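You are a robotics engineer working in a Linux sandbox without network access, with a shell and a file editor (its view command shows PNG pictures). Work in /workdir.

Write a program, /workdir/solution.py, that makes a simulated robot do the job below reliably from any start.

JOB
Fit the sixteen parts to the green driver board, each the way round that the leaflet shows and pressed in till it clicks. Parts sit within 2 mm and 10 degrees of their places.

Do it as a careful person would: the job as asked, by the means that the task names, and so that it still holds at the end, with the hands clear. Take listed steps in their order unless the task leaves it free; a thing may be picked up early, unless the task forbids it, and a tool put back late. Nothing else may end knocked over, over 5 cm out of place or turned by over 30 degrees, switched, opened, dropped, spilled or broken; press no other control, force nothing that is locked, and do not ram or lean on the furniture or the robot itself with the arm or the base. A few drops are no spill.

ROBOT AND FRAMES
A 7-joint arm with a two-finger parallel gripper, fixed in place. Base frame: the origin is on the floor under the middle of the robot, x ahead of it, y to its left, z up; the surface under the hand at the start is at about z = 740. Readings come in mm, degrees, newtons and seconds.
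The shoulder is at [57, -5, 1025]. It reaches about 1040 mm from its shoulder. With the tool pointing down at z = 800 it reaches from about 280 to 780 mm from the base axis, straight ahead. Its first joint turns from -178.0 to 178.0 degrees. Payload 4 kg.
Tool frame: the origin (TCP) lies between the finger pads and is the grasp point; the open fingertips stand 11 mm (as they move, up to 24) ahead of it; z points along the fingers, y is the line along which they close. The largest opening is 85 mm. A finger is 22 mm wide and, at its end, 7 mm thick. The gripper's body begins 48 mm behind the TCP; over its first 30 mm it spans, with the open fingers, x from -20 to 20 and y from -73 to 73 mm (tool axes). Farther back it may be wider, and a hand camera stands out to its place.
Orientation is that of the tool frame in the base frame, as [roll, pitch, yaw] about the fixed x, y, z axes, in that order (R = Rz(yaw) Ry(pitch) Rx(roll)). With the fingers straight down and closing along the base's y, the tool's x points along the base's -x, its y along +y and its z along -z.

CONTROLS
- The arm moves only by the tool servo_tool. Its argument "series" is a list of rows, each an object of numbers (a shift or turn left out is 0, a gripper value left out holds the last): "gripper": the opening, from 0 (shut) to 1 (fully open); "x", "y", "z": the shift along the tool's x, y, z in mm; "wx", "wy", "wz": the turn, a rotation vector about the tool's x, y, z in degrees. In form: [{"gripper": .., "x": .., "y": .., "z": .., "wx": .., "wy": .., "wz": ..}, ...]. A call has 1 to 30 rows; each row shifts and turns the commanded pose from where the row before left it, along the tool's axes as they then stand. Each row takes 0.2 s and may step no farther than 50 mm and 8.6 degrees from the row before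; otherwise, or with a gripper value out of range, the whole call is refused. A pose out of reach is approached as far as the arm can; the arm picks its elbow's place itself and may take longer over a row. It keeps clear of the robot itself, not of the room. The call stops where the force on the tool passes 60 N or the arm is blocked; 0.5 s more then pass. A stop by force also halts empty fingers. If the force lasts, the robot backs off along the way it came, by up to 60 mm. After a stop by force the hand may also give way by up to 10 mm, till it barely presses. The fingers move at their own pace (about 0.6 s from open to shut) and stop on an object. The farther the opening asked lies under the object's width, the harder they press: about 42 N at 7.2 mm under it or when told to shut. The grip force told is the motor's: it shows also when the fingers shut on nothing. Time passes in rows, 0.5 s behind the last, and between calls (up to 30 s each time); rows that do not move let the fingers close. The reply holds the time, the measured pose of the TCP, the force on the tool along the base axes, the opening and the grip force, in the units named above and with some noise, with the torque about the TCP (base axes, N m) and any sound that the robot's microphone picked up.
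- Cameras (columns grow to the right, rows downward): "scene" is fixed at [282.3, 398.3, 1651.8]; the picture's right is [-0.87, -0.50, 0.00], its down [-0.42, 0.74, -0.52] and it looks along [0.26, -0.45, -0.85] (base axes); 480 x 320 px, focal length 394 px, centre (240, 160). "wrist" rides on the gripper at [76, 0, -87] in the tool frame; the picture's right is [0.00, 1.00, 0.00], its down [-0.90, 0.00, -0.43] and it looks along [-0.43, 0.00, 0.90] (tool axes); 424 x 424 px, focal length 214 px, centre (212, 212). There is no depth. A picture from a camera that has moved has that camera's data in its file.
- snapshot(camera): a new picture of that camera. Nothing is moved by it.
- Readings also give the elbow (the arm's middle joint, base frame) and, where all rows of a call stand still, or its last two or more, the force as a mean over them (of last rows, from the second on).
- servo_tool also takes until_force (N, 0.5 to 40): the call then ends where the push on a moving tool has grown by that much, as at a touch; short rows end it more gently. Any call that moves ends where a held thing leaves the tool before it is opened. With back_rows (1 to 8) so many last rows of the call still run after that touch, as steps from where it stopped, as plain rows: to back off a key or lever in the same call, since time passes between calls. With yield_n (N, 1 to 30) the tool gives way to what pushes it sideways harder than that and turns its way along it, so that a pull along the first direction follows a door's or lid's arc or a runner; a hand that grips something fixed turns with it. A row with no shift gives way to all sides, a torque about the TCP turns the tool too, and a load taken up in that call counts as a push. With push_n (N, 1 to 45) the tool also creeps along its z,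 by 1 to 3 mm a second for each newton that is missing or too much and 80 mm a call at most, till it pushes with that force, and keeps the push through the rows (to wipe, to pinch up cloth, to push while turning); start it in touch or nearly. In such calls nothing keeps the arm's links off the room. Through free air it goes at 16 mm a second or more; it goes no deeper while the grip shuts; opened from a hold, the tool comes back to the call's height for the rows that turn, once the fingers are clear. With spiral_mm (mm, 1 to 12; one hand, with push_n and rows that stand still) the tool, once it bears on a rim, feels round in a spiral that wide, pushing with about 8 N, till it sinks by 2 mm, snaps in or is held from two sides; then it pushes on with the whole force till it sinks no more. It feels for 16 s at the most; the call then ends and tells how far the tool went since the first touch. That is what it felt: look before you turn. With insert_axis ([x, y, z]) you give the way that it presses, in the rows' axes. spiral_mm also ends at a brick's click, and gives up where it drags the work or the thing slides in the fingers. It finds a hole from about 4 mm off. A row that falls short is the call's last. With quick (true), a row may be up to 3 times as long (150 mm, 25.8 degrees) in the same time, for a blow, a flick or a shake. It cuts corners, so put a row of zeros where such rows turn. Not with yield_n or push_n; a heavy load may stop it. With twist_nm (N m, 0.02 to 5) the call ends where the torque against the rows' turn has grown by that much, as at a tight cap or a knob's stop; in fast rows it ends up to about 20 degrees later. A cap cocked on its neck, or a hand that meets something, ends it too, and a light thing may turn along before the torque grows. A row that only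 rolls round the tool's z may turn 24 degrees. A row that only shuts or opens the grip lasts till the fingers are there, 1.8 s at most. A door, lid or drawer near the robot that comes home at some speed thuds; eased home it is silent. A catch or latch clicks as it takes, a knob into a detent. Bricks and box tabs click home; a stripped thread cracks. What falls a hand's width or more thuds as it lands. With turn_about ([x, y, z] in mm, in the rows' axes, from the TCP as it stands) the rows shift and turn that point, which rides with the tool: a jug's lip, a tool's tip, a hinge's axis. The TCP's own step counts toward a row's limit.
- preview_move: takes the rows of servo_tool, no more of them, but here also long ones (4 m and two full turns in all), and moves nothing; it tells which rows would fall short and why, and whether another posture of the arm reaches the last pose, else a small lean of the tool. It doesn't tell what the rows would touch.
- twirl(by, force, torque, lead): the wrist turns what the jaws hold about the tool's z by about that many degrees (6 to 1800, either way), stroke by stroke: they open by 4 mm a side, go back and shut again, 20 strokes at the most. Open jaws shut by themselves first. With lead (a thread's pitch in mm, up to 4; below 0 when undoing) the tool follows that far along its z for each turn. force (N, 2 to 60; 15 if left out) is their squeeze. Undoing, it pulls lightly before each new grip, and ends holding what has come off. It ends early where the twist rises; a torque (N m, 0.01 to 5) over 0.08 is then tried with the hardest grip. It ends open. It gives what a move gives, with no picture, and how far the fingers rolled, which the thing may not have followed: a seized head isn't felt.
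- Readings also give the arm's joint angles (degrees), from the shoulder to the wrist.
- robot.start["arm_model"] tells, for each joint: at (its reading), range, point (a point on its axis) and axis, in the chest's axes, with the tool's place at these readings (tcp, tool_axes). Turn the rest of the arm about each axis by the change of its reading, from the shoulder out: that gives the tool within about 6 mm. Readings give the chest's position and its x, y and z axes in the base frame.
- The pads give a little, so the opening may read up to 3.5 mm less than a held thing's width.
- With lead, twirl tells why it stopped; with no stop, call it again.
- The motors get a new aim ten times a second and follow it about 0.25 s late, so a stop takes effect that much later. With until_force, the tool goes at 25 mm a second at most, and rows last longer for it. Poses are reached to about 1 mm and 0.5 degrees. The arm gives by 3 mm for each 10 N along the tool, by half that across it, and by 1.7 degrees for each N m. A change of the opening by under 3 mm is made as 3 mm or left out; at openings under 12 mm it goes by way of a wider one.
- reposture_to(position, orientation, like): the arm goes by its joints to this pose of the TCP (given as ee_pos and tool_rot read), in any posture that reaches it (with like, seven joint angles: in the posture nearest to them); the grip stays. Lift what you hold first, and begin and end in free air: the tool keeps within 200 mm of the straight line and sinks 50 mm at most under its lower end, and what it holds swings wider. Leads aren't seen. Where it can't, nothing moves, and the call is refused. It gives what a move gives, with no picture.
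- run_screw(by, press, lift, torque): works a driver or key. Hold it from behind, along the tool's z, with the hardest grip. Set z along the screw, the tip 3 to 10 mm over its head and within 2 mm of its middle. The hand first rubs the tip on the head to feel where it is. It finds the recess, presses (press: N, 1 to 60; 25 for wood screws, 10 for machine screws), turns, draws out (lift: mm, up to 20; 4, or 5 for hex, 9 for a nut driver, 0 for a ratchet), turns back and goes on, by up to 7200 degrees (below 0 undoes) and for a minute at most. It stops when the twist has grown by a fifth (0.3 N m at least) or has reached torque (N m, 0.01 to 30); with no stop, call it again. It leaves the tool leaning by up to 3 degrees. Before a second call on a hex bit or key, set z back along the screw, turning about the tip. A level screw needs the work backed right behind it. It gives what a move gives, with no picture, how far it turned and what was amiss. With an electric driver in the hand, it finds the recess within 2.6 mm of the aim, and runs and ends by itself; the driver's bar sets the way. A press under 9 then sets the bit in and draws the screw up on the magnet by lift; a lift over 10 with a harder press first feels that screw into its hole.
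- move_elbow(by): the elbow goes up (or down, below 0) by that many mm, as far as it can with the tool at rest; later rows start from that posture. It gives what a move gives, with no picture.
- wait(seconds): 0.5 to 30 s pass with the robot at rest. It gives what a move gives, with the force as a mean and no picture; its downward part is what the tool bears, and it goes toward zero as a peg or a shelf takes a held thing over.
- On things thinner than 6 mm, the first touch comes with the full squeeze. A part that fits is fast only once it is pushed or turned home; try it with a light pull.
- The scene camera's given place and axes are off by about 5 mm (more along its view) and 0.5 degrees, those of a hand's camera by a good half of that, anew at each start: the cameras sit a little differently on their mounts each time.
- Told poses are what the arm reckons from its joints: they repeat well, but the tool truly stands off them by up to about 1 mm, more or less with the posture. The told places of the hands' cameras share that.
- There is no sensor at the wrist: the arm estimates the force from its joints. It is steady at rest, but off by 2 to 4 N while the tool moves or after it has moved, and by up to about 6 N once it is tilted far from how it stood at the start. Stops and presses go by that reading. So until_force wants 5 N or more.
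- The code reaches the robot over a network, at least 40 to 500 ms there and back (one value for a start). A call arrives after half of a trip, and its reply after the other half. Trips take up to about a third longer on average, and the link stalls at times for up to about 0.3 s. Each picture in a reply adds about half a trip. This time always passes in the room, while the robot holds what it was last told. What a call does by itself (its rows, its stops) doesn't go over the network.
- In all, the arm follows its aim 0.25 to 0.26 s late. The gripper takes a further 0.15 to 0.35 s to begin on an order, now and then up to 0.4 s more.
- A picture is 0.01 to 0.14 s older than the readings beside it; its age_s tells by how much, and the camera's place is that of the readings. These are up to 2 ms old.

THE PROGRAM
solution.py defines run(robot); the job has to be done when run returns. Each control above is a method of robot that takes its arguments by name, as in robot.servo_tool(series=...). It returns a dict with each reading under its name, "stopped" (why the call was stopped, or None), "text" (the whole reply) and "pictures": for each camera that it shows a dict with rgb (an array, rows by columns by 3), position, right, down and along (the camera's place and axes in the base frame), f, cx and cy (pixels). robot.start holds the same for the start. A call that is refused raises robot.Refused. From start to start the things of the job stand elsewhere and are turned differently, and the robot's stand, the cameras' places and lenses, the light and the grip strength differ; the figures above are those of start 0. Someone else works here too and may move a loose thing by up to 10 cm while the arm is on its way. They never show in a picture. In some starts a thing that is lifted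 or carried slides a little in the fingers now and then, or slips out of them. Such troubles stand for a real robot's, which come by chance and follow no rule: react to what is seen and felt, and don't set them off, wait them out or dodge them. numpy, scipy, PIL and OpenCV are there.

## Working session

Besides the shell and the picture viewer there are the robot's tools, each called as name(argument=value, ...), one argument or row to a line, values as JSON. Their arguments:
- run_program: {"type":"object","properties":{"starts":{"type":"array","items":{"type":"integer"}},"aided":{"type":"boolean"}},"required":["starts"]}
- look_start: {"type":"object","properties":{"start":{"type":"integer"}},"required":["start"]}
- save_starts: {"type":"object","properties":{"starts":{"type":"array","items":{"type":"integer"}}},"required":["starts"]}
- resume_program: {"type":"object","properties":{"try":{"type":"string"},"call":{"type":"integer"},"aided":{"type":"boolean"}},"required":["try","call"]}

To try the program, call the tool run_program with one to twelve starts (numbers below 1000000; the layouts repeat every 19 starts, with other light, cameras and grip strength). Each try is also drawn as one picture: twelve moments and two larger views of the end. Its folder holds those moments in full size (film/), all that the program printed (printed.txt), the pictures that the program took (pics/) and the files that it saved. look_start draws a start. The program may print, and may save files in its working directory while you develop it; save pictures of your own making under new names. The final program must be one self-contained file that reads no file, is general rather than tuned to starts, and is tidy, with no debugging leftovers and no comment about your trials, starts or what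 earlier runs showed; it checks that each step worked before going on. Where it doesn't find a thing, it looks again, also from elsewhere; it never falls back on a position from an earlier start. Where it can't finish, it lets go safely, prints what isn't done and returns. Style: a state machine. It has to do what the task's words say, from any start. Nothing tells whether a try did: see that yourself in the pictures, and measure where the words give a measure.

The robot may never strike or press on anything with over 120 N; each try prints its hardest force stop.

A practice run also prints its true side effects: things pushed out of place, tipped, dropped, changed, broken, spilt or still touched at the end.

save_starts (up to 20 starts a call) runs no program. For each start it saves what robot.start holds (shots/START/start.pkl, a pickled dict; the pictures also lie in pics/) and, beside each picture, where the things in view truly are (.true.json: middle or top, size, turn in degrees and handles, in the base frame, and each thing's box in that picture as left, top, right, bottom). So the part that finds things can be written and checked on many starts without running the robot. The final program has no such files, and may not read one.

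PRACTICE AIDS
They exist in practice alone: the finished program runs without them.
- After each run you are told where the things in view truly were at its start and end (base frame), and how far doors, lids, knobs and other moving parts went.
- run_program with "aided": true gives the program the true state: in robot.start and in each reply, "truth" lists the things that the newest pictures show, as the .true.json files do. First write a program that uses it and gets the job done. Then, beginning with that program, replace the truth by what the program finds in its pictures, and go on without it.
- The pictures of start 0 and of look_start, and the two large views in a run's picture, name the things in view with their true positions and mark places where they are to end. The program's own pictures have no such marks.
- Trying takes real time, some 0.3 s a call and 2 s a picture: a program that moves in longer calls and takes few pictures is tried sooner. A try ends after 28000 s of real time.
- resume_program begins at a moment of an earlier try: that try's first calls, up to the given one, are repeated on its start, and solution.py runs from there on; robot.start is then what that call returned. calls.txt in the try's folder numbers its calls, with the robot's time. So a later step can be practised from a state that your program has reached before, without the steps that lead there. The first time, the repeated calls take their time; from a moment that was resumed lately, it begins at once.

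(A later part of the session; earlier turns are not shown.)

```bash
cd /workdir && cat src/g_parts.py
```

```text
# --------------------------------------------------------------------------- finding the parts

TONE_LOW, TONE_STEP, TONE_BINS = np.float32([2.6, -1.4, -1.8]), np.float32([0.1, 0.05, 0.05]), (32, 64, 64)
RANDOM = np.random.default_rng(0)


def tone_bins(tone):
    cell = np.clip(((tone - TONE_LOW) / TONE_STEP).astype("i4"), 0, np.subtract(TONE_BINS, 1))
    return (cell[..., 0] * TONE_BINS[1] + cell[..., 1]) * TONE_BINS[2] + cell[..., 2]


def tone_counts(bins, sigma):
    counts = np.bincount(bins.ravel(), minlength=math.prod(TONE_BINS)).astype("f4")
    return ndimage.gaussian_filter(counts.reshape(TONE_BINS), sigma, truncate=3).ravel()


@functools.cache
def tone_spread(colour, count=60000):
    """How often a colour shows in each tone: under shade, glare, colour cast and blur with its neighbours."""
    rng = np.random.default_rng(0)
    lit = colour * np.exp(rng.normal(-0.03, 0.3, (count, 1)) + rng.normal(0, 0.045, (count, 3)))
    glare = rng.uniform(0, 1, (count, 1)) * rng.choice([20, 130, 220], (count, 1), p=[0.67, 0.25, 0.08])
    rgb = (lit ** 2.2 + glare ** 2.2) ** (1 / 2.2)
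    share = rng.uniform(0, 0.4, (count, 1)) * (rng.random((count, 1)) < 0.25)
    rgb += share * (rng.uniform(20, 200, (count, 1)) * np.exp(rng.normal(0, 0.15, (count, 3))) - rgb)
    return tone_counts(tone_bins(tones(np.clip(rgb + rng.normal(0, 2, (count, 3)), 0, 255))), (0.8, 1.2, 1.2)) / count


def plain_areas(view, pixels):
    """The pixels of smooth areas that are larger than any part."""
    tone = blur(tones(view.rgb), 1)
    slope = sum(cv2.Sobel(tone, cv2.CV_32F, dx, dy, ksize=1, scale=0.5) ** 2 for dx, dy in ((1, 0), (0, 1))).sum(2)
    smooth = slope < max(0.03 ** 2, 5 * np.median(slope))
    _, labels = cv2.connectedComponents(cv2.erode(smooth.astype("u1"), np.ones((3, 3), "u1")), connectivity=4)
    depth = (view.camera.t[2] - TRAY) / np.maximum(-view.rays(pixels)[..., 2], 0.3)
    areas = np.bincount(labels.ravel(), ((depth / view.f) ** 2).ravel())
    return grow((labels > 0) & (areas > 1800)[labels], 1)


def surroundings(tone, region, plain):
    """For each pixel: the tone of the nearest plain ground, how far that can be trusted, and how much brighter than usual it shows."""
    core = ~grow(~plain, 3) & np.isin(region, (0, 2, 3))
    if not core.any():
        return tone, 0, 0
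    distance, nearest = ndimage.distance_transform_edt(~core, return_indices=True)
    local = (blur(tone * core[..., None], 4) / (blur(core.astype("f4"), 4)[..., None] + 1e-6))[tuple(nearest)]
    trust = np.clip(2 - distance / 30, 0, 1).astype("f4") * (region == region[tuple(nearest)])
    usual = np.where((region == 0) & (local[..., 1] - local[..., 2] > 0.36), tones(WOOD)[0], tones([colours[0] for colours in REGION_COLOURS])[region, 0])
    return local, trust, trust * np.clip(local[..., 0] - usual, -0.5, 0.7)


MAT, WOOD, CLOTH = (98, 98, 98), (200, 160, 108), (45, 120, 175)
REGION_COLOURS = [[MAT, WOOD], [MAT, WOOD, CLOTH], [(160, 176, 188)], [(230, 168, 172)], [(95, 96, 100), COLOURS["black"]], [(60, 116, 74)],
                  [(200, 190, 160), (120, 114, 98), (70, 68, 62)]]


class Evidence:
    """For each pixel of a view and each material, the log odds that it shows that material rather than what should be there.

    The ground falls into regions: open table, the rest of the room, tray, foam, the board's base, its green top and the label.
    The odds are kept as levels of one byte.
    """

    ZERO, SCALE = 128, 50

    def __init__(self, view, ground, board, bodies):
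        self.view, whole = view, (0, 0, *view.size)
        tone = tones(view.rgb)
        bins = tone_bins(tone)
        pixels = np.dstack(np.meshgrid(*(np.arange(n) + 0.5 for n in view.size)))
        region = np.where(ground.is_open(view.on_level(pixels, TABLE + 5)) & (view.rays(pixels)[..., 2] < 0), 0, 1)
        for shape, pose, numbers in ((TRAY_SHAPE, ground.tray, (2, 3)), (LABEL_SHAPE, ground.tray, (6, 6)), (BOARD_SHAPE, board, (4, 5))):
            label = shape.draw(view, pose, whole)[0]
            region = np.where(label < 0, region, np.where(label < FACES, *numbers))
        known, nearest = np.full(bins.shape, -1), np.full(bins.shape, np.inf, "f4")
        for shape, pose in bodies:
            if window := shape.window(view, pose, 1):
                crop = np.s_[window[1]:window[3], window[0]:window[2]]
                label, depth = shape.draw(view, pose, window)
                known[crop] = np.where(depth < nearest[crop], shape.material[label], known[crop])
                nearest[crop] = np.minimum(nearest[crop], depth)
        self.blind = grow(np.isfinite(view.fingers), 2)
        plain = plain_areas(view, pixels) & ~self.blind
        expected = 0
        for number, colours in enumerate(REGION_COLOURS):
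            chosen = bins[(region == number) & ~self.blind & (known < 0) & (plain | (number in (1, 4, 5)))]
            spread = np.mean([tone_spread(colour) for colour in colours], 0)
            if len(chosen) > 200:
                spread = 0.1 * spread + 0.9 * (tone_counts(chosen, (1.2, 0.8, 0.8)) + 1500 * spread) / (len(chosen) + 1500)
            expected = expected + blur((region == number).astype("f4"), 2) * spread[bins]
        local, trust, gain = surroundings(tone, region, plain)
        deviation = (tone - local) / np.float32([0.11, 0.05, 0.05])
        expected = expected + 0.7 * trust * (0.058 * np.exp(-(deviation ** 2).sum(2) / 2) - expected)
        dimmed = tone_bins(tone - np.multiply.outer(gain, X.astype("f4")))
        likely = np.array([0.4 * tone_spread(colour)[bins] + 0.6 * tone_spread(colour)[dimmed] for colour in COLOURS.values()])
        for number in np.unique(known[known >= 0]):
            expected = np.maximum(expected, 1.5 * likely[number] * grow(known == number, 1))
        anything = likely.mean(0) + 1e-9
        odds = np.log((0.87 * likely + (0.03 * anything + 0.1 * expected)) / (0.9 * expected + 0.1 * anything))
        odds = np.minimum(odds, np.where(plain, np.float32(0), np.float32(2.3)))
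        odds[:, self.blind] = 0
        odds[:, [0, -1]] = odds[:, :, [0, -1]] = 0
        self.levels, self.softened = (odds * self.SCALE + (self.ZERO + 0.5)).astype("u1"), {}

    def soft(self, sigma):
        if sigma not in self.softened:
            self.softened[sigma] = np.array([blur(levels, sigma) for levels in self.levels])
        return self.softened[sigma]

    @classmethod
    def odds(cls, levels):
        return (levels - np.float32(cls.ZERO)) / cls.SCALE


def sphere(count):
    z, bearing = 1 - (2 * np.arange(count) + 1) / count, np.arange(count) * math.pi * (3 - math.sqrt(5))
    return np.c_[np.sqrt(1 - z * z) * np.cos(bearing), np.sqrt(1 - z * z) * np.sin(bearing), z]


SIGHT_LINES = sphere(200)


@functools.cache
def skin(kind, count=360):
    """For each line of sight: points on the part's visible surface, their materials and the area that they cover."""
    shape, points, materials, areas = SHAPES[kind], [], [], []
    for line in SIGHT_LINES:
        lens = Lens(Pose(swing(Z, -line), shape.middle + 300 * line), 300 * 28 / shape.radius, (56, 56))
        label, depth = shape.draw(lens, Pose(), (0, 0, 56, 56))
        rows, columns = np.nonzero(label >= 0)
        chosen = (np.arange(count) * 0.618034 % 1 * len(rows)).astype(int)
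        areas.append(len(rows) * (shape.radius / 28) ** 2)
        rows, columns = rows[chosen], columns[chosen]
        points.append(lens.camera.t + lens.rays(np.c_[columns, rows] + 0.5) * depth[rows, columns, None] - shape.middle)
        materials.append(shape.material[label[rows, columns]])
    return np.array(points, "f4").transpose(0, 2, 1), np.array(materials, "i4"), np.array(areas)


def support(kind, evidences, axes, middles, sigma, count):
    """The log odds, times mm^2 and as a mean over the views, for the part with these axes and middles."""
    points, materials, areas = skin(kind)
    totals = []
    for evidence in evidences:
        view = evidence.view
        line = (np.einsum("nij,ni->nj", axes, view.camera.t - middles) @ SIGHT_LINES.T).argmax(1)
        q = (view.camera.R.T @ axes).astype("f4") @ points[line, :, :count] + ((middles - view.camera.t) @ view.camera.R).astype("f4")[..., None]
        scale = np.float32(view.f) / np.maximum(q[:, 2], 1)
        u, v = (np.clip((q[:, i] * scale + np.float32(view.centre[i])).astype("i4"), 0, view.size[i] - 1) for i in (0, 1))
        levels = evidence.soft(sigma).take((materials[line, :count] * view.size[1] + v) * view.size[0] + u)
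        totals.append(evidence.odds(levels.mean(1)) * areas[line])
    return np.average(np.sort(totals, 0), 0, [0.4] + [1] * (len(totals) - 1))


@functools.cache
def rests(kind):
    """The directions, in the part's frame, that can point down while it rests on a level ground."""
    shape, downs = SHAPES[kind], []
    for plane in sorted(shape.hull.equations, key=lambda e: -(e[:3] @ shape.middle + e[3])):
        foot = shape.middle - (plane[:3] @ shape.middle + plane[3]) * plane[:3]
        if (shape.hull.equations @ np.append(foot, 1)).max() < 0.6 and all(angle_between(plane[:3], d) > 30 for d in downs):
            downs.append(plane[:3])
    return np.array(downs)


CUBE_TURNS = Rotation.create_group("O").as_matrix()


def strain(kind, axes, middles, relief):
    """The share of their support that poses lose by floating, sinking in or not resting on a face."""
    if relief is None:
        return np.zeros(len(axes))
    shape = SHAPES[kind]
    tips = (shape.tips - shape.middle) @ axes.transpose(0, 2, 1) + middles[:, None]
    floor = relief.under(tips)
    level = np.ptp(floor, axis=1) < 1
    gap = np.abs((tips[..., 2] - floor).min(1))
    lean = np.degrees(np.arccos(np.minimum(-axes[:, 2] @ rests(kind).T, 1).max(1)))
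    if kind == "capacitor":
        lean = np.minimum(lean, np.degrees(np.arcsin(np.minimum(np.abs(axes[:, 2, 2]), 1))))
    return np.where(level, 0.02, 0.008) * np.clip(gap - 0.7, 0, 5) + np.where(level, 0.008, 0.001) * np.clip(lean - 1, 0, 15)


def climb(kind, evidences, relief, axes, middles, stages):
    """Random hill climbing on many poses at once. Gives the distinct ones, the best first, with their scores."""
    for parents, shift, angle, sigma, count in stages:
        axes, middles = axes[:parents], middles[:parents]
        for _ in range(2):
            children = 5 + 150 // len(axes)
            noise = RANDOM.normal(size=(len(axes), children, 6)) * (np.arange(children) > 0)[:, None]
            noise[:, ::2, 2:5] *= 0.2
            tried_axes = Rotation.from_rotvec(noise[..., 3:].reshape(-1, 3) * angle, degrees=True).as_matrix() @ np.repeat(axes, children, 0)
            tried_middles = (middles[:, None] + noise[..., :3] * shift).reshape(-1, 3)
            scores = support(kind, evidences, tried_axes, tried_middles, sigma, count)
            scores -= np.abs(scores) * strain(kind, tried_axes, tried_middles, relief)
            best = scores.reshape(-1, children).argmax(1) + children * np.arange(len(axes))
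            best = best[np.argsort(-scores[best])]
            axes, middles, scores = tried_axes[best], tried_middles[best], scores[best]
        likeness = np.max([np.einsum("aij,bij->ab", axes, axes @ twin) for twin in twins(kind)], 0)
        alike = np.triu(likeness > 1 + 2 * math.cos(math.radians(14)), 1).any(0)
        axes, middles, scores = axes[~alike], middles[~alike], scores[~alike]
    return axes, middles, scores


def settled(kind, axes, middles, relief):
    """The middles at which parts with these axes touch the relief."""
    tips = (SHAPES[kind].tips - SHAPES[kind].middle) @ axes.transpose(0, 2, 1) + middles[:, None]
    return middles - np.clip(relief.clearance(tips), -30, 30)[:, None] * Z


def search(kind, evidences, place, relief):
    """Likely axes and middles of this kind of part near a place, the best first, with their scores."""
    axes = np.array([turn(yaw * Z) @ swing(down, -Z) for down in rests(kind) for yaw in range(0, 360, 24)])
    middles = settled(kind, axes, np.tile(place, (len(axes), 1)), relief)
    return climb(kind, evidences, relief, axes, middles, ((200, 4, 6, 2.5, 40), (50, 3, 9, 2.5, 55), (24, 2, 8, 1.2, 89), (12, 1.2, 5, 1.2, 89)))


def locate(kind, evidences, earlier, relief, others):
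    """Searches around a part's earlier pose, tries the best poses every way round and fits them. Gives sightings, the best first."""
    shape, views = SHAPES[kind], [evidence.view for evidence in evidences]
    axes, middles, _ = search(kind, evidences, earlier @ shape.middle, relief)
    axes, middles = np.vstack([axes, earlier.R[None]]), np.vstack([middles, earlier @ shape.middle])
    turns = [turn(roll * Z) @ flip for roll in range(0, 360, 30) for flip in (np.eye(3), turn(180 * X))] if kind == "capacitor" else CUBE_TURNS
    turned, places = (axes[:2, None] @ turns).reshape(-1, 3, 3), np.repeat(middles[:2], len(turns), 0)
    axes, middles = np.vstack([axes, turned]), np.vstack([middles, (places + settled(kind, turned, places, relief)) / 2])
    axes, middles, scores = climb(kind, evidences, relief, axes, middles, ((99, 1.2, 4, 1.2, 89), (28, 0.8, 4, 0.6, 144), (20, 0.4, 2, 0.6, 144)))
    poses = [Pose(R, t - R @ shape.middle) for R, t, score in zip(axes, middles, scores) if score >= scores[0] - 0.2 * abs(scores[0])]

    def fitted(poses, softs, known=()):
        sightings = sorted([*known, *(Sighting(kind, *refine(kind, views, pose, others, softs), evidences, relief) for pose in poses)], key=lambda s: -s.rating)
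        return [s for i, s in enumerate(sightings) if not any(s.matches(other) for other in sightings[:i])]

    sightings = fitted([earlier, *poses[:9]], (1.6, 1.1, 0.8))
    for _ in range(2):
        best = sightings[0]
        flips = [best.pose @ Pose(turn(180 * axis), shape.middle) @ Pose(t=-shape.middle) for axis in (X, Y, Z)]
        sightings = fitted(flips, (1.6, 1.1, 0.8), sightings)
        if sightings[0].matches(best):
            break
    return fitted([s.pose for s in sightings[:3]], (1.4, 1.0, 0.8, 0.7, 0.7))


class Sighting:
    """A part as the pictures show it: its pose, how well that is known and how well it fits."""

    def __init__(self, kind, pose, information, misfit, evidences, relief):
        self.kind, self.pose, self.information, self.misfit = kind, pose, information, misfit
        self.shape, self.middle, self.views = SHAPES[kind], pose @ SHAPES[kind].middle, [e.view for e in evidences]
        self.support = float(support(kind, evidences, pose.R[None], self.middle[None], 0.6, 360)[0])
        self.rating = self.support * (1 - strain(kind, pose.R[None], self.middle[None], relief)[0] / 2) * (0.2 / (misfit + 0.03)) ** 0.25

    def stands_out(self):
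        """The share of the part's pixels whose colours are rare in its surroundings."""
        shares = [0.0]
        for view in self.views:
            if window := self.shape.window(view, self.pose, 9):
                crop = np.s_[window[1]:window[3], window[0]:window[2]]
                body, clear = self.shape.draw(view, self.pose, window)[0] >= 0, np.isinf(view.fingers[crop])
                tone = tones(blur(view.rgb[crop], 0.7)) / np.float32([0.14, 0.07, 0.07])
                inner, outer = (tone[mask & clear][::3] for mask in (body, grow(body, 8) & ~grow(body, 3)))
                if min(len(inner), len(outer)) > 10:
                    shares.append(((spatial.distance.cdist(inner, outer) < 1).mean(1) < 0.04).mean())
        return sum(shares) / max(len(shares) - 1, 1)

    def is_real(self):
        fits_well = self.information is not None and self.misfit < 0.3
        return self.support > (0.03 if fits_well else 0.1) * skin(self.kind)[2].mean() and self.stands_out() > (0.28 if fits_well else 0.42)

    def overlaps(self, other):
        return any((a.shape.hull.equations @ np.append(a.pose.inv() @ b.middle, 1)).max() < 2 for a, b in ((self, other), (other, self)))

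    def matches(self, other, angle=14):
        return min(self.pose.angle_to(other.pose @ Pose(twin)) for twin in twins(self.kind)) < angle


def refine(kind, views, pose, others=(), softs=(1.6, 1.2, 0.9, 0.7, 0.7), prior=None, wary=False):
    """Fits the part's faces to the views. Gives the pose, its information matrix and the misfit.

    prior is a pose and its information matrix, for twists about that pose's origin.
    """
    for soft in softs:
        matrix, vector, misfits = np.diag([0.3] * 3 + [60.0] * 3), np.zeros(6), []
        if prior:
            matrix = matrix + prior[1]
            vector += prior[1] @ twist_to(pose, prior[0])
        for view in views:
            if patch := patch_of(view, SHAPES[kind], pose, others, soft, stiffness=1 + 3 * soft ** 2):
                a, b = patch.equations(wary)
                matrix, vector = matrix + a, vector + b
                misfits.append(patch.misfit)
        pose = pose.nudged(np.linalg.solve(matrix, vector))
    return pose, matrix, float(np.mean(misfits or [9]))


def lead(sightings):
    """By what share the best sighting beats the next one that lies another way round."""
    best = sightings[0]
    return 1 - max([s.rating for s in sightings if not s.matches(best, 25)] + [0]) / max(best.rating, 1)


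def in_hand(kind, view, hold, others, jarred):
    """How a part that was gripped at hold sits between the pads now. It may have slid down, or have been jarred by a push."""
    tool, pose = view.tool, view.tool @ hold
    shift, angle = (0.6, 4) if jarred else (0.3, 1.2)
    spread = np.linalg.inv(information(tool @ Pose(t=(0, 0, pad_tip(view.gap) - 4)), pose.t, (shift, 0.3, shift), (1, angle, 1)))
    sliding = np.r_[1.2 * (Z - tool.R[2, 1] * tool.R[:, 1]), 0, 0, 0]
    rolling = lever(pose @ SHAPES[kind].middle, pose.t) @ np.r_[0, 0, 0, pose.R[:, 2]] * 0.15 * (kind == "capacitor")
    prior = (pose, np.linalg.inv(spread + np.outer(sliding, sliding) + np.outer(rolling, rolling)))
    return tool.inv() @ refine(kind, [view], pose, others, (1.6, 1.2, 0.9, 0.7, 0.7, 0.7), prior, wary=True)[0]


@functools.cache
def main_materials(kind):
    shares = np.bincount(skin(kind)[1].ravel()) / skin(kind)[1].size
    return np.nonzero(shares > 0.1)[0]


def showing(evidences, place, count):
    """The nearest views that show this place."""
    found = []
    for evidence in evidences:
        uv, depth = evidence.view.project(place)
        if depth > 40 and ((uv > 8) & (uv + 8 < evidence.view.size)).all() and not evidence.blind[int(uv[1]), int(uv[0])]:
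            found.append((np.linalg.norm(place - evidence.view.camera.t), evidence))
    return [evidence for _, evidence in sorted(found, key=lambda f: f[0])[:count]]


def spot_parts(evidences, wanted, ground, relief, is_new):
    """Rough sightings of the wanted kinds of part (a count for each) that are not yet explained in the views."""
    field = np.dstack([FIELD, relief.under(FIELD) + 6])
    projections = [evidence.view.project(field) for evidence in evidences]
    weights = [sample((~e.blind).astype("f4"), uv) * (depth > 40) * (200 / np.maximum(depth, 150)) ** 3 for e, (uv, depth) in zip(evidences, projections)]
    options = []
    for kind, count in wanted.items():
        odds = sum(weight * sample(blur(e.odds(e.levels[main_materials(kind)].max(0)), 2.5), uv) for e, (uv, _), weight in zip(evidences, projections, weights))
        odds = np.where(ground.open & (sum(weights) > 0.05), odds / (sum(weights) + 0.05), -9).astype("f4")
        peaks = np.argwhere((odds == cv2.dilate(odds, np.ones((7, 7), "u1"))) & (odds > -0.7))
        for cell in sorted(map(tuple, peaks), key=lambda cell: -odds[cell])[:count + 5]:
            if near := showing(evidences, field[cell], 3):
                axes, middles, _ = search(kind, near, field[cell], relief)
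                options.append(Sighting(kind, Pose(axes[0], middles[0] - axes[0] @ SHAPES[kind].middle), None, 0.17, near, relief))
    found = []
    for option in sorted(options, key=lambda s: -s.support):
        room = sum(s.kind == option.kind for s in found) < wanted[option.kind]
        if room and is_new(option) and not any(map(option.overlaps, found)) and option.is_real():
            found.append(option)
    return found
```

```bash
cd /workdir && cat src/d_fit.py src/e_board.py
```

```text
# --------------------------------------------------------------------------- pictures and pose fitting

CAMERA_IN_TOOL = Pose(np.array([[0, 1, 0], [-0.9026, 0, -0.4305], [-0.4305, 0, 0.9026]]).T, (76, 0, -87))
PALETTE = np.array(list(COLOURS.values()), "f4")


def pad_tip(gap):
    """How far the fingertips stand ahead of the TCP at this opening."""
    return 24.0 - 57.2 + math.sqrt(57.2 ** 2 - (gap / 2 - 5.5) ** 2)


def pad_shape(gap):
    """The two finger pads in the tool frame, as they show in pictures."""
    g, x, z = gap / 2, (-10.95, 9.55), (pad_tip(gap) - 36.4, pad_tip(gap) - 0.4)
    return Shape(pair(lambda s: [Solid("black", x, (s * g, s * (g + 2.25)), z), Solid("grey", x, (s * (g + 2.25), s * (g + 7.8)), z)]))


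def link_shape(gap):
    """The links behind the pads and the palm, as far as the wrist camera can see them."""
    g, tip = gap / 2, pad_tip(gap)
    return Shape([Solid("black", 20, 40, (-70, -46)),
                  *pair(lambda s: [Solid("black", 8, (s * (g + 7.6), s * (g + 15)), (tip - 45, tip - 7)),
                                   Solid("black", 20, (s * (g + 2), s * (g + 30)), (tip - 55, tip - 36)),
                                   Solid("black", 20, (s * g / 2, s * 75), (-70, tip - 46))])])


@functools.lru_cache(64)
def finger_depths(gap, mount, f, size):
    """The depth of the gripper in each pixel of a wrist picture."""
    lens = Lens(CAMERA_IN_TOOL @ mount, f, size)
    return np.minimum(*(shape(gap).draw(lens, Pose(), (0, 0, *size))[1] for shape in (pad_shape, link_shape)))


class Lens:
    """A pinhole camera."""

    def __init__(self, camera, f, size):
        self.camera, self.f, self.size, self.centre = camera, f, size, np.array(size) / 2

    def project(self, points):
        q = (points - self.camera.t) @ self.camera.R
        return q[..., :2] / np.maximum(q[..., 2:], 1e-3) * self.f + self.centre, q[..., 2]

    def rays(self, uv):
        """Directions, of depth 1, through these pixel positions."""
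        xy = (np.asarray(uv, float) - self.centre) / self.f
        return xy @ self.camera.R[:, :2].T + self.camera.R[:, 2]

    def on_level(self, uv, z):
        rays = self.rays(uv)
        return self.camera.t + rays * (z - self.camera.t[2]) / rays[..., 2:]


class View(Lens):
    """A wrist picture; mount is the camera's true pose in its told frame."""

    def __init__(self, picture, gap, mount=Pose()):
        u, _, vt = np.linalg.svd(np.c_[picture["right"], picture["down"], picture["along"]])
        self.told, self.rgb = Pose(u @ vt, picture["position"]), np.asarray(picture["rgb"])
        super().__init__(self.told, picture["f"], self.rgb.shape[1::-1])
        self.centre = np.array([picture["cx"], picture["cy"]])
        self.tool, self.gap = self.told @ CAMERA_IN_TOOL.inv(), gap
        self.remount(mount)

    def remount(self, mount):
        self.mount, self.camera = mount, self.told @ mount
        self.fingers = finger_depths(round(self.gap), mount, self.f, self.size)

    def nearest(self, bodies, window, fingers=True):
        """The depth, in a window, of the nearest of the fingers and these shapes at their poses."""
        depth = self.fingers[window[1]:window[3], window[0]:window[2]] + (0 if fingers else np.inf)
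        for shape, pose in bodies:
            if shape.may_cover(self, pose, window):
                depth = np.minimum(depth, shape.draw(self, pose, window)[1])
        return depth


def blur(image, sigma):
    return cv2.GaussianBlur(image, (0, 0), sigma, borderType=cv2.BORDER_REPLICATE).reshape(image.shape)


def grow(mask, pixels):
    disc = cv2.getStructuringElement(cv2.MORPH_ELLIPSE, (2 * pixels + 1,) * 2)
    return cv2.dilate(mask.astype("u1"), disc) > 0


class Patch:
    """A shape drawn over its part of a picture, with the colours of faces and backdrop fitted to the picture."""

    LENS_BLUR = 0.45

    def __init__(self, view, shape, pose, window, others=(), soft=0.7, fine=2, stiffness=1.0, fingers=True):
        left, top, right, bottom = self.window = window
        self.view, self.shape, self.pose, self.fine = view, shape, pose, fine
        self.sigma = math.hypot(soft, self.LENS_BLUR)
        crop = np.s_[top:bottom, left:right]
        raw = view.rgb[crop].astype("f4")
        self.seen = blur(raw, soft)
        reach = int(round(1 + 1.5 * soft))

        label, depth = shape.draw(view, pose, window, fine)
        self.faces = np.unique(label[label >= 0])
        self.shares = self.spread(label)
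        self.cover = self.shares.sum(2)
        depth = depth.reshape(bottom - top, fine, right - left, fine).min((1, 3))
        body = np.isfinite(depth)
        self.depth = np.where(body, depth, cv2.erode(depth, np.ones((2 * reach + 3,) * 2, "u1")))

        other = view.nearest(others, window, fingers)
        hidden = grow(other < np.where(body, depth - 0.5, self.depth + 12), reach - 1)
        self.used = grow(body, reach) & ~hidden & np.isfinite(self.depth)
        self.shown = float(self.cover[~hidden].sum())
        if self.shown < 12:
            return

        outside = (~grow(body, reach - 1) & ~hidden).astype("f4")[..., None]
        sums = np.dstack([raw * outside, outside])
        sums = blur(sums, 1.3 * soft + 0.3) + 0.01 * blur(sums, 3 * soft + 1) + 1e-5 * sums.mean((0, 1))
        self.backdrop = sums[..., :3] / (sums[..., 3:] + 1e-12)

        shares = self.shares[self.used]
        target = (self.seen - (1 - self.cover[..., None]) * self.backdrop)[self.used]
        nominal = PALETTE[shape.material[self.faces]]
        nominal = nominal * (0.85 + 0.15 * (shape.normals[self.faces] @ pose.R[2]))[:, None].astype("f4")
        guess = shares @ nominal
        nominal *= np.clip((guess * target).sum() / ((guess * guess).sum() + 1e-6), 0.6, 2)
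        self.solver = np.linalg.inv(shares.T @ shares + stiffness * np.eye(len(nominal), dtype="f4"))
        self.colours = self.solver @ (shares.T @ target + stiffness * nominal)
        self.error = target - shares @ self.colours
        self.weight = 1 / (1 + (self.error ** 2).sum(1) / 30 ** 2)
        self.misfit = -float(np.log(self.weight).mean())

    def spread(self, label):
        """The share that each visible face has in each pixel, blurred like the picture."""
        rows, columns = np.nonzero(label >= 0)
        height, width, count = label.shape[0] // self.fine, label.shape[1] // self.fine, max(len(self.faces), 1)
        face = np.minimum(np.searchsorted(self.faces, label[rows, columns]), count - 1)
        index = (rows // self.fine * width + columns // self.fine) * count + face
        shares = np.bincount(index, minlength=height * width * count).astype("f4") / self.fine ** 2
        return blur(shares.reshape(height, width, count), self.sigma)

    def slopes(self):
        """How the drawn pixels change with a twist of the pose: an array of pixels x colours x 6."""
        painted = self.shares @ self.colours
        rows, columns = np.nonzero(self.used)
        gradient = []
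        for dx, dy in ((1, 0), (0, 1)):
            of_paint, of_cover = (cv2.Sobel(a, cv2.CV_32F, dx, dy, ksize=1, scale=0.5)[rows, columns] for a in (painted, self.cover))
            gradient.append(of_paint - of_cover[:, None] * self.backdrop[rows, columns])
        view, depth = self.view, self.depth[rows, columns][:, None]
        uv = np.c_[columns + self.window[0], rows + self.window[1]] + 0.5
        xy = (uv - view.centre) / view.f
        arm = view.camera.t + view.rays(uv) * depth - self.pose.t
        self.centre = self.pose.t + arm.mean(0)
        slopes = 0
        for axis in (0, 1):
            shift = (view.camera.R[:, axis] - xy[:, axis:axis + 1] * view.camera.R[:, 2]) * view.f / depth
            slopes = slopes - gradient[axis][:, :, None] * np.hstack([shift, np.cross(arm, shift)])[:, None, :]
        return slopes

    def equations(self, wary=False):
        """Normal equations of the twist, scaled so that their inverse is roughly a covariance.

        Wary ones do not trust what the picture tells about distance and lean, which shading falsifies.
        """
        slopes, shares = self.slopes().reshape(-1, 18), self.shares[self.used]
        slopes = slopes - shares @ (self.solver @ (shares.T @ slopes))
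        weighted = (slopes * (self.weight / 30 ** 2)[:, None]).reshape(-1, 6)
        matrix, vector = weighted.T @ slopes.reshape(-1, 6), weighted.T @ self.error.ravel()
        if wary:
            sight = Pose(swing(Z, self.centre - self.view.camera.t), self.centre)
            damping = np.eye(6) + matrix @ np.linalg.inv(information(sight, self.pose.t, (0.12, 0.12, 3), (5, 5, 0.6)))
            matrix, vector = np.linalg.solve(damping, matrix), np.linalg.solve(damping, vector)
        return matrix, vector


def patch_of(view, shape, pose, others=(), soft=0.7, **options):
    window = shape.window(view, pose, int(4 + 3 * soft))
    if window is None:
        return None
    patch = Patch(view, shape, pose, window, others, soft, **options)
    return patch if patch.shown >= 12 else None


def lever(origin, point):
    """Turns a twist about origin into the same twist about point."""
    matrix = np.eye(6)
    matrix[:3, 3:] = -skew(point - origin)
    return matrix


def information(frame, origin, shifts, angles):
    """The information matrix, for twists about origin, of these deviations along and about the axes of frame."""
    chain = np.kron(np.eye(2), frame.R.T) @ lever(origin, frame.t)
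    return chain.T @ np.diag(1 / np.r_[shifts, np.radians(angles)] ** 2) @ chain


def twist_to(pose, goal):
    return np.r_[goal.t - pose.t, np.radians(turn_of(goal.R @ pose.R.T))]


# --------------------------------------------------------------------------- finding the board

TABLE, TRAY, FOAM, BOARD_TOP = 740.0, 749.0, 755.0, 773.0
BOARD_MISFIT, BOARD_WEIGHT = 0.5, 3.0
CELL = 4.0
FIELD = np.stack(np.meshgrid(np.arange(240, 1040, CELL), np.arange(-680, 800, CELL), indexing="ij"), -1)


def tones(rgb):
    """Log brightness and the two log colour ratios (red and blue against green)."""
    logs = np.log(np.asarray(rgb, "f4") + 14)
    return np.stack([logs.mean(-1), logs[..., 0] - logs[..., 1], logs[..., 2] - logs[..., 1]], -1)


def sample(image, uv):
    return cv2.remap(image, (uv - 0.5).astype("f4"), None, cv2.INTER_LINEAR)


def from_above(views, z, test):
    """For each cell of the field at height z, the share of the views in which its colour passes the test."""
    votes = weights = 1e-3
    for view in views:
        uv, depth = view.project(np.dstack([FIELD, np.full(FIELD.shape[:2], z)]))
        clear = (~grow(np.isfinite(view.fingers), 6)).astype("f4")
        weight = sample(clear, uv) * (depth > 50) * (200 / np.maximum(depth, 50)) ** 2
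        votes = votes + weight * sample(test(tones(blur(view.rgb, 1))).astype("f4"), uv)
        weights = weights + weight
    return (votes / (weights + 0.02)).astype("f4")


def best_match(image, boxes, yaws, reach):
    """Where a pattern of weighted rectangles (weight, x, y, half x, half y) fits the field best: place, yaw, score."""
    steps = np.arange(-(reach // CELL), reach // CELL + 1) * CELL
    grid = np.stack(np.meshgrid(steps, steps, indexing="ij"), -1)
    best = (None, None, -math.inf)
    for yaw in yaws:
        local, pattern = grid @ turn(yaw * Z)[:2, :2], 0
        for weight, *box in boxes:
            pattern = pattern + weight * np.clip((box[2:] - np.abs(local - box[:2])) / CELL + 0.5, 0, 1).prod(-1)
        scores = cv2.filter2D(image, -1, pattern.astype("f4"), borderType=cv2.BORDER_CONSTANT) / np.maximum(pattern, 0).sum()
        cell = np.unravel_index(scores.argmax(), scores.shape)
        if scores[cell] > best[2]:
            best = (FIELD[cell], yaw, scores[cell])
    return best


def is_green(tone):
    return (tone[..., 1] < -0.15) & (tone[..., 2] < -0.1)


def spot_board(views):
    """The rough pose of the board, from its green with the sockets as holes in it; None if it is not in the views."""
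    green = from_above(views, BOARD_TOP - 5, is_green)
    boxes = [(2, 0, 0, 108, 70), (-1, 0, 0, 122, 84)]
    boxes += [(-3, *s.mouth.t[:2], *s.shape.hi[:2]) for s in SOCKETS if s.kind != "plug"]
    _, yaw, _ = best_match(green, boxes, range(0, 360, 6), 150)
    place, yaw, score = best_match(green, boxes, yaw + np.arange(-4, 5), 150)
    return Pose(turn(yaw * Z), (*place, BOARD_TOP)) if score > 0.3 else None


def sockets_in_view(view, board):
    """The sockets whose middles the view shows, the nearest first."""
    uv, depth = view.project(board @ np.array([s.mouth.t for s in SOCKETS]))
    inside = ((uv > 0) & (uv < view.size)).all(1) & (depth < 300)
    return [SOCKETS[i] for i in np.argsort(depth) if inside[i] and view.fingers[int(uv[i, 1]), int(uv[i, 0])] > depth[i]]


def outline_equations(view, board, socket, fitted, others, reach=14):
    """Normal equations of a socket's twist from where its outline matches a hole in the green, within reach pixels."""
    pose = board @ socket.mouth
    bodies = [(socket.shape, pose)] + ([(SHAPES[socket.kind], board @ fitted[socket])] if socket in fitted else [])
    window = socket.shape.window(view, pose, 2 * reach)
    if window is None or socket.kind == "plug":
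        return None
    crop = np.s_[window[1]:window[3], window[0]:window[2]]
    body = np.any([shape.draw(view, at, window)[0] >= 0 for shape, at in bodies], 0)
    clear = ~grow(np.isfinite(view.nearest(others, window)), 3)
    if (body & clear).sum() < 0.6 * body.sum() or not body.any():
        return None
    holes = np.where(is_green(tones(blur(view.rgb[crop], 0.8))), -1, 1) * clear
    pattern = 2.0 * body - grow(body, 4)
    scores = cv2.matchTemplate(np.pad(holes, reach).astype("f4"), pattern.astype("f4"), cv2.TM_CCORR)
    scores = blur(scores, 1.2)
    offset = np.array(np.unravel_index(scores.argmax(), scores.shape))[::-1] - reach
    uv, depth = view.project(pose.t)
    xy = (uv - view.centre) / view.f
    slopes = np.hstack([(view.camera.R[:, :2] - np.outer(view.camera.R[:, 2], xy)).T * view.f / depth, np.zeros((2, 3))])
    return slopes, offset


def fit_board(views, board, softs, fitted={}, others=(), calibrate=False, limit=10):
    """Refines the board's pose and, if asked, the camera's mount. Gives the pose, the mount and the mean misfit.

    Each entry of softs is one step: a blur for a fit of the sockets' faces, or None for a match of their outlines.
    fitted maps a socket to the pose of its part on the board, and others are the shapes and poses of things in the way.
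    """
    mount, misfits = views[0].mount, [1.0]
    for soft in softs:
        prior = np.diag([0.05] * 3 + [300.0] * 3 + ([0.05] * 3 + [1e4] * 3) * calibrate)
        bodies = [(SHAPES[s.kind], board @ pose) for s, pose in fitted.items()] + list(others)
        matrix, vector, misfits, rows, offsets = prior.copy(), np.zeros(len(prior)), [1.0], [], []
        for view in views:
            sockets = sorted(sockets_in_view(view, board), key=lambda s: s in fitted)
            for socket in sockets[:limit] if soft else sockets:
                pose = board @ socket.mouth
                chain = lever(board.t, pose.t)
                if calibrate:
                    chain = np.hstack([chain, -lever(view.camera.t, pose.t) @ np.kron(np.eye(2), view.told.R)])
                if soft is None:
                    if match := outline_equations(view, board, socket, fitted, others):
                        rows.append(match[0] @ chain)
                        offsets.append(match[1])
                elif patch := patch_of(view, socket.shape, pose, bodies, soft, stiffness=2 + 4 * soft ** 2):
                    a, b = patch.equations()
                    matrix += chain.T @ a @ chain
                    vector += chain.T @ b
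                    misfits.append(patch.misfit)
            if calibrate and soft and view in views[:5]:
                pads = patch_of(view, pad_shape(view.gap), view.tool, [(link_shape(view.gap), view.tool)], soft, stiffness=2 + 4 * soft ** 2, fingers=False)
                chain = np.hstack([np.zeros((6, 6)), -lever(view.camera.t, view.tool.t) @ np.kron(np.eye(2), view.told.R)])
                a, b = pads.equations()
                matrix += chain.T @ a @ chain
                vector += chain.T @ b
        step = np.linalg.solve(matrix, vector)
        for scale in (8, 4, 2, 1.5, 1.5) if rows else ():
            weights = 1 / (1 + ((offsets - np.array(rows) @ step) ** 2).sum(1) / scale ** 2)
            step = np.linalg.solve(prior + np.einsum("n,nij,nik->jk", weights, rows, rows), np.einsum("n,nij,ni->j", weights, rows, offsets))
        board = board.nudged(step[:6])
        if calibrate:
            mount = mount.nudged(step[6:])
            for view in views:
                view.remount(mount)
    return board, mount, float(np.median(misfits))


def adjust_board(views, board, socket, fitted, others):
    """The board's pose, which is known but for a little, as the views show it around a socket. Also gives the sockets' misfits."""
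    known, mouth = board, board @ socket.mouth
    prior = information(mouth, known.t, (1.2, 1.2, 0.4), (0.2, 0.2, 0.5))
    for soft in (2.2, 1.5, 1, 0.7, 0.7):
        bodies = [(SHAPES[s.kind], board @ pose) for s, pose in fitted.items()] + list(others)
        terms, misfits = [], []
        for view in views:
            for near in sorted(sockets_in_view(view, board), key=lambda s: np.linalg.norm(s.mouth.t - socket.mouth.t) + 60 * (s in fitted))[:9]:
                pose = board @ near.mouth
                if patch := patch_of(view, near.shape, pose, bodies, soft, stiffness=2 + 4 * soft ** 2):
                    (a, b), chain = patch.equations(wary=True), lever(board.t, pose.t)
                    terms.append((chain.T @ a @ chain, chain.T @ b, 0.3 if near in fitted else 1))
                    misfits.append(patch.misfit)
        weights = np.array([trust for _, _, trust in terms])
        for _ in range(3):
            step = np.linalg.solve(prior + sum(w * a for w, (a, _, _) in zip(weights, terms)),
                                   prior @ twist_to(board, known) + sum(w * b for w, (_, b, _) in zip(weights, terms)))
            weights = [trust / (1 + (b - a @ step) @ np.linalg.solve(a + 1e-3 * prior, b - a @ step) / 6) for a, b, trust in terms]
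        board = board.nudged(step)
    return board, misfits


def slid(board, seen, point):
    """The board's pose, moved only in its own plane to agree with a seen pose at this point."""
    change = Pose(t=-point) @ board.inv() @ seen @ Pose(t=point)
    return board @ Pose(turn(turn_of(change.R) * Z / 2), point + change.t * (1, 1, 0)) @ Pose(t=-point)


def pressed(board, point, force, relief):
    """The pose into which the board tips, where it juts out over the tray, while a force bears on this point of it."""
    bottom, points = BOARD_SHAPE.lo[2], board @ BOARD_UNDERSIDE
    floor = relief.under(points) + relief.clearance(points) - (BOARD_UNDERSIDE[:, 2] - bottom)
    load = board @ (point * force / (force + BOARD_WEIGHT))
    plane = optimize.linprog([*load[:2], 1], -np.c_[points[:, :2], np.ones(len(points))], -floor, bounds=(None, None)).x
    normal, foot = unit(np.array([*-plane[:2], 1])), board @ (0, 0, bottom)
    if angle_between(normal, board.R[:, 2]) < 1.5:
        return board
    return Pose(swing(board.R[:, 2], normal) @ board.R, (*foot[:2], plane @ (*foot[:2], 1))) @ Pose(t=(0, 0, -bottom))
```

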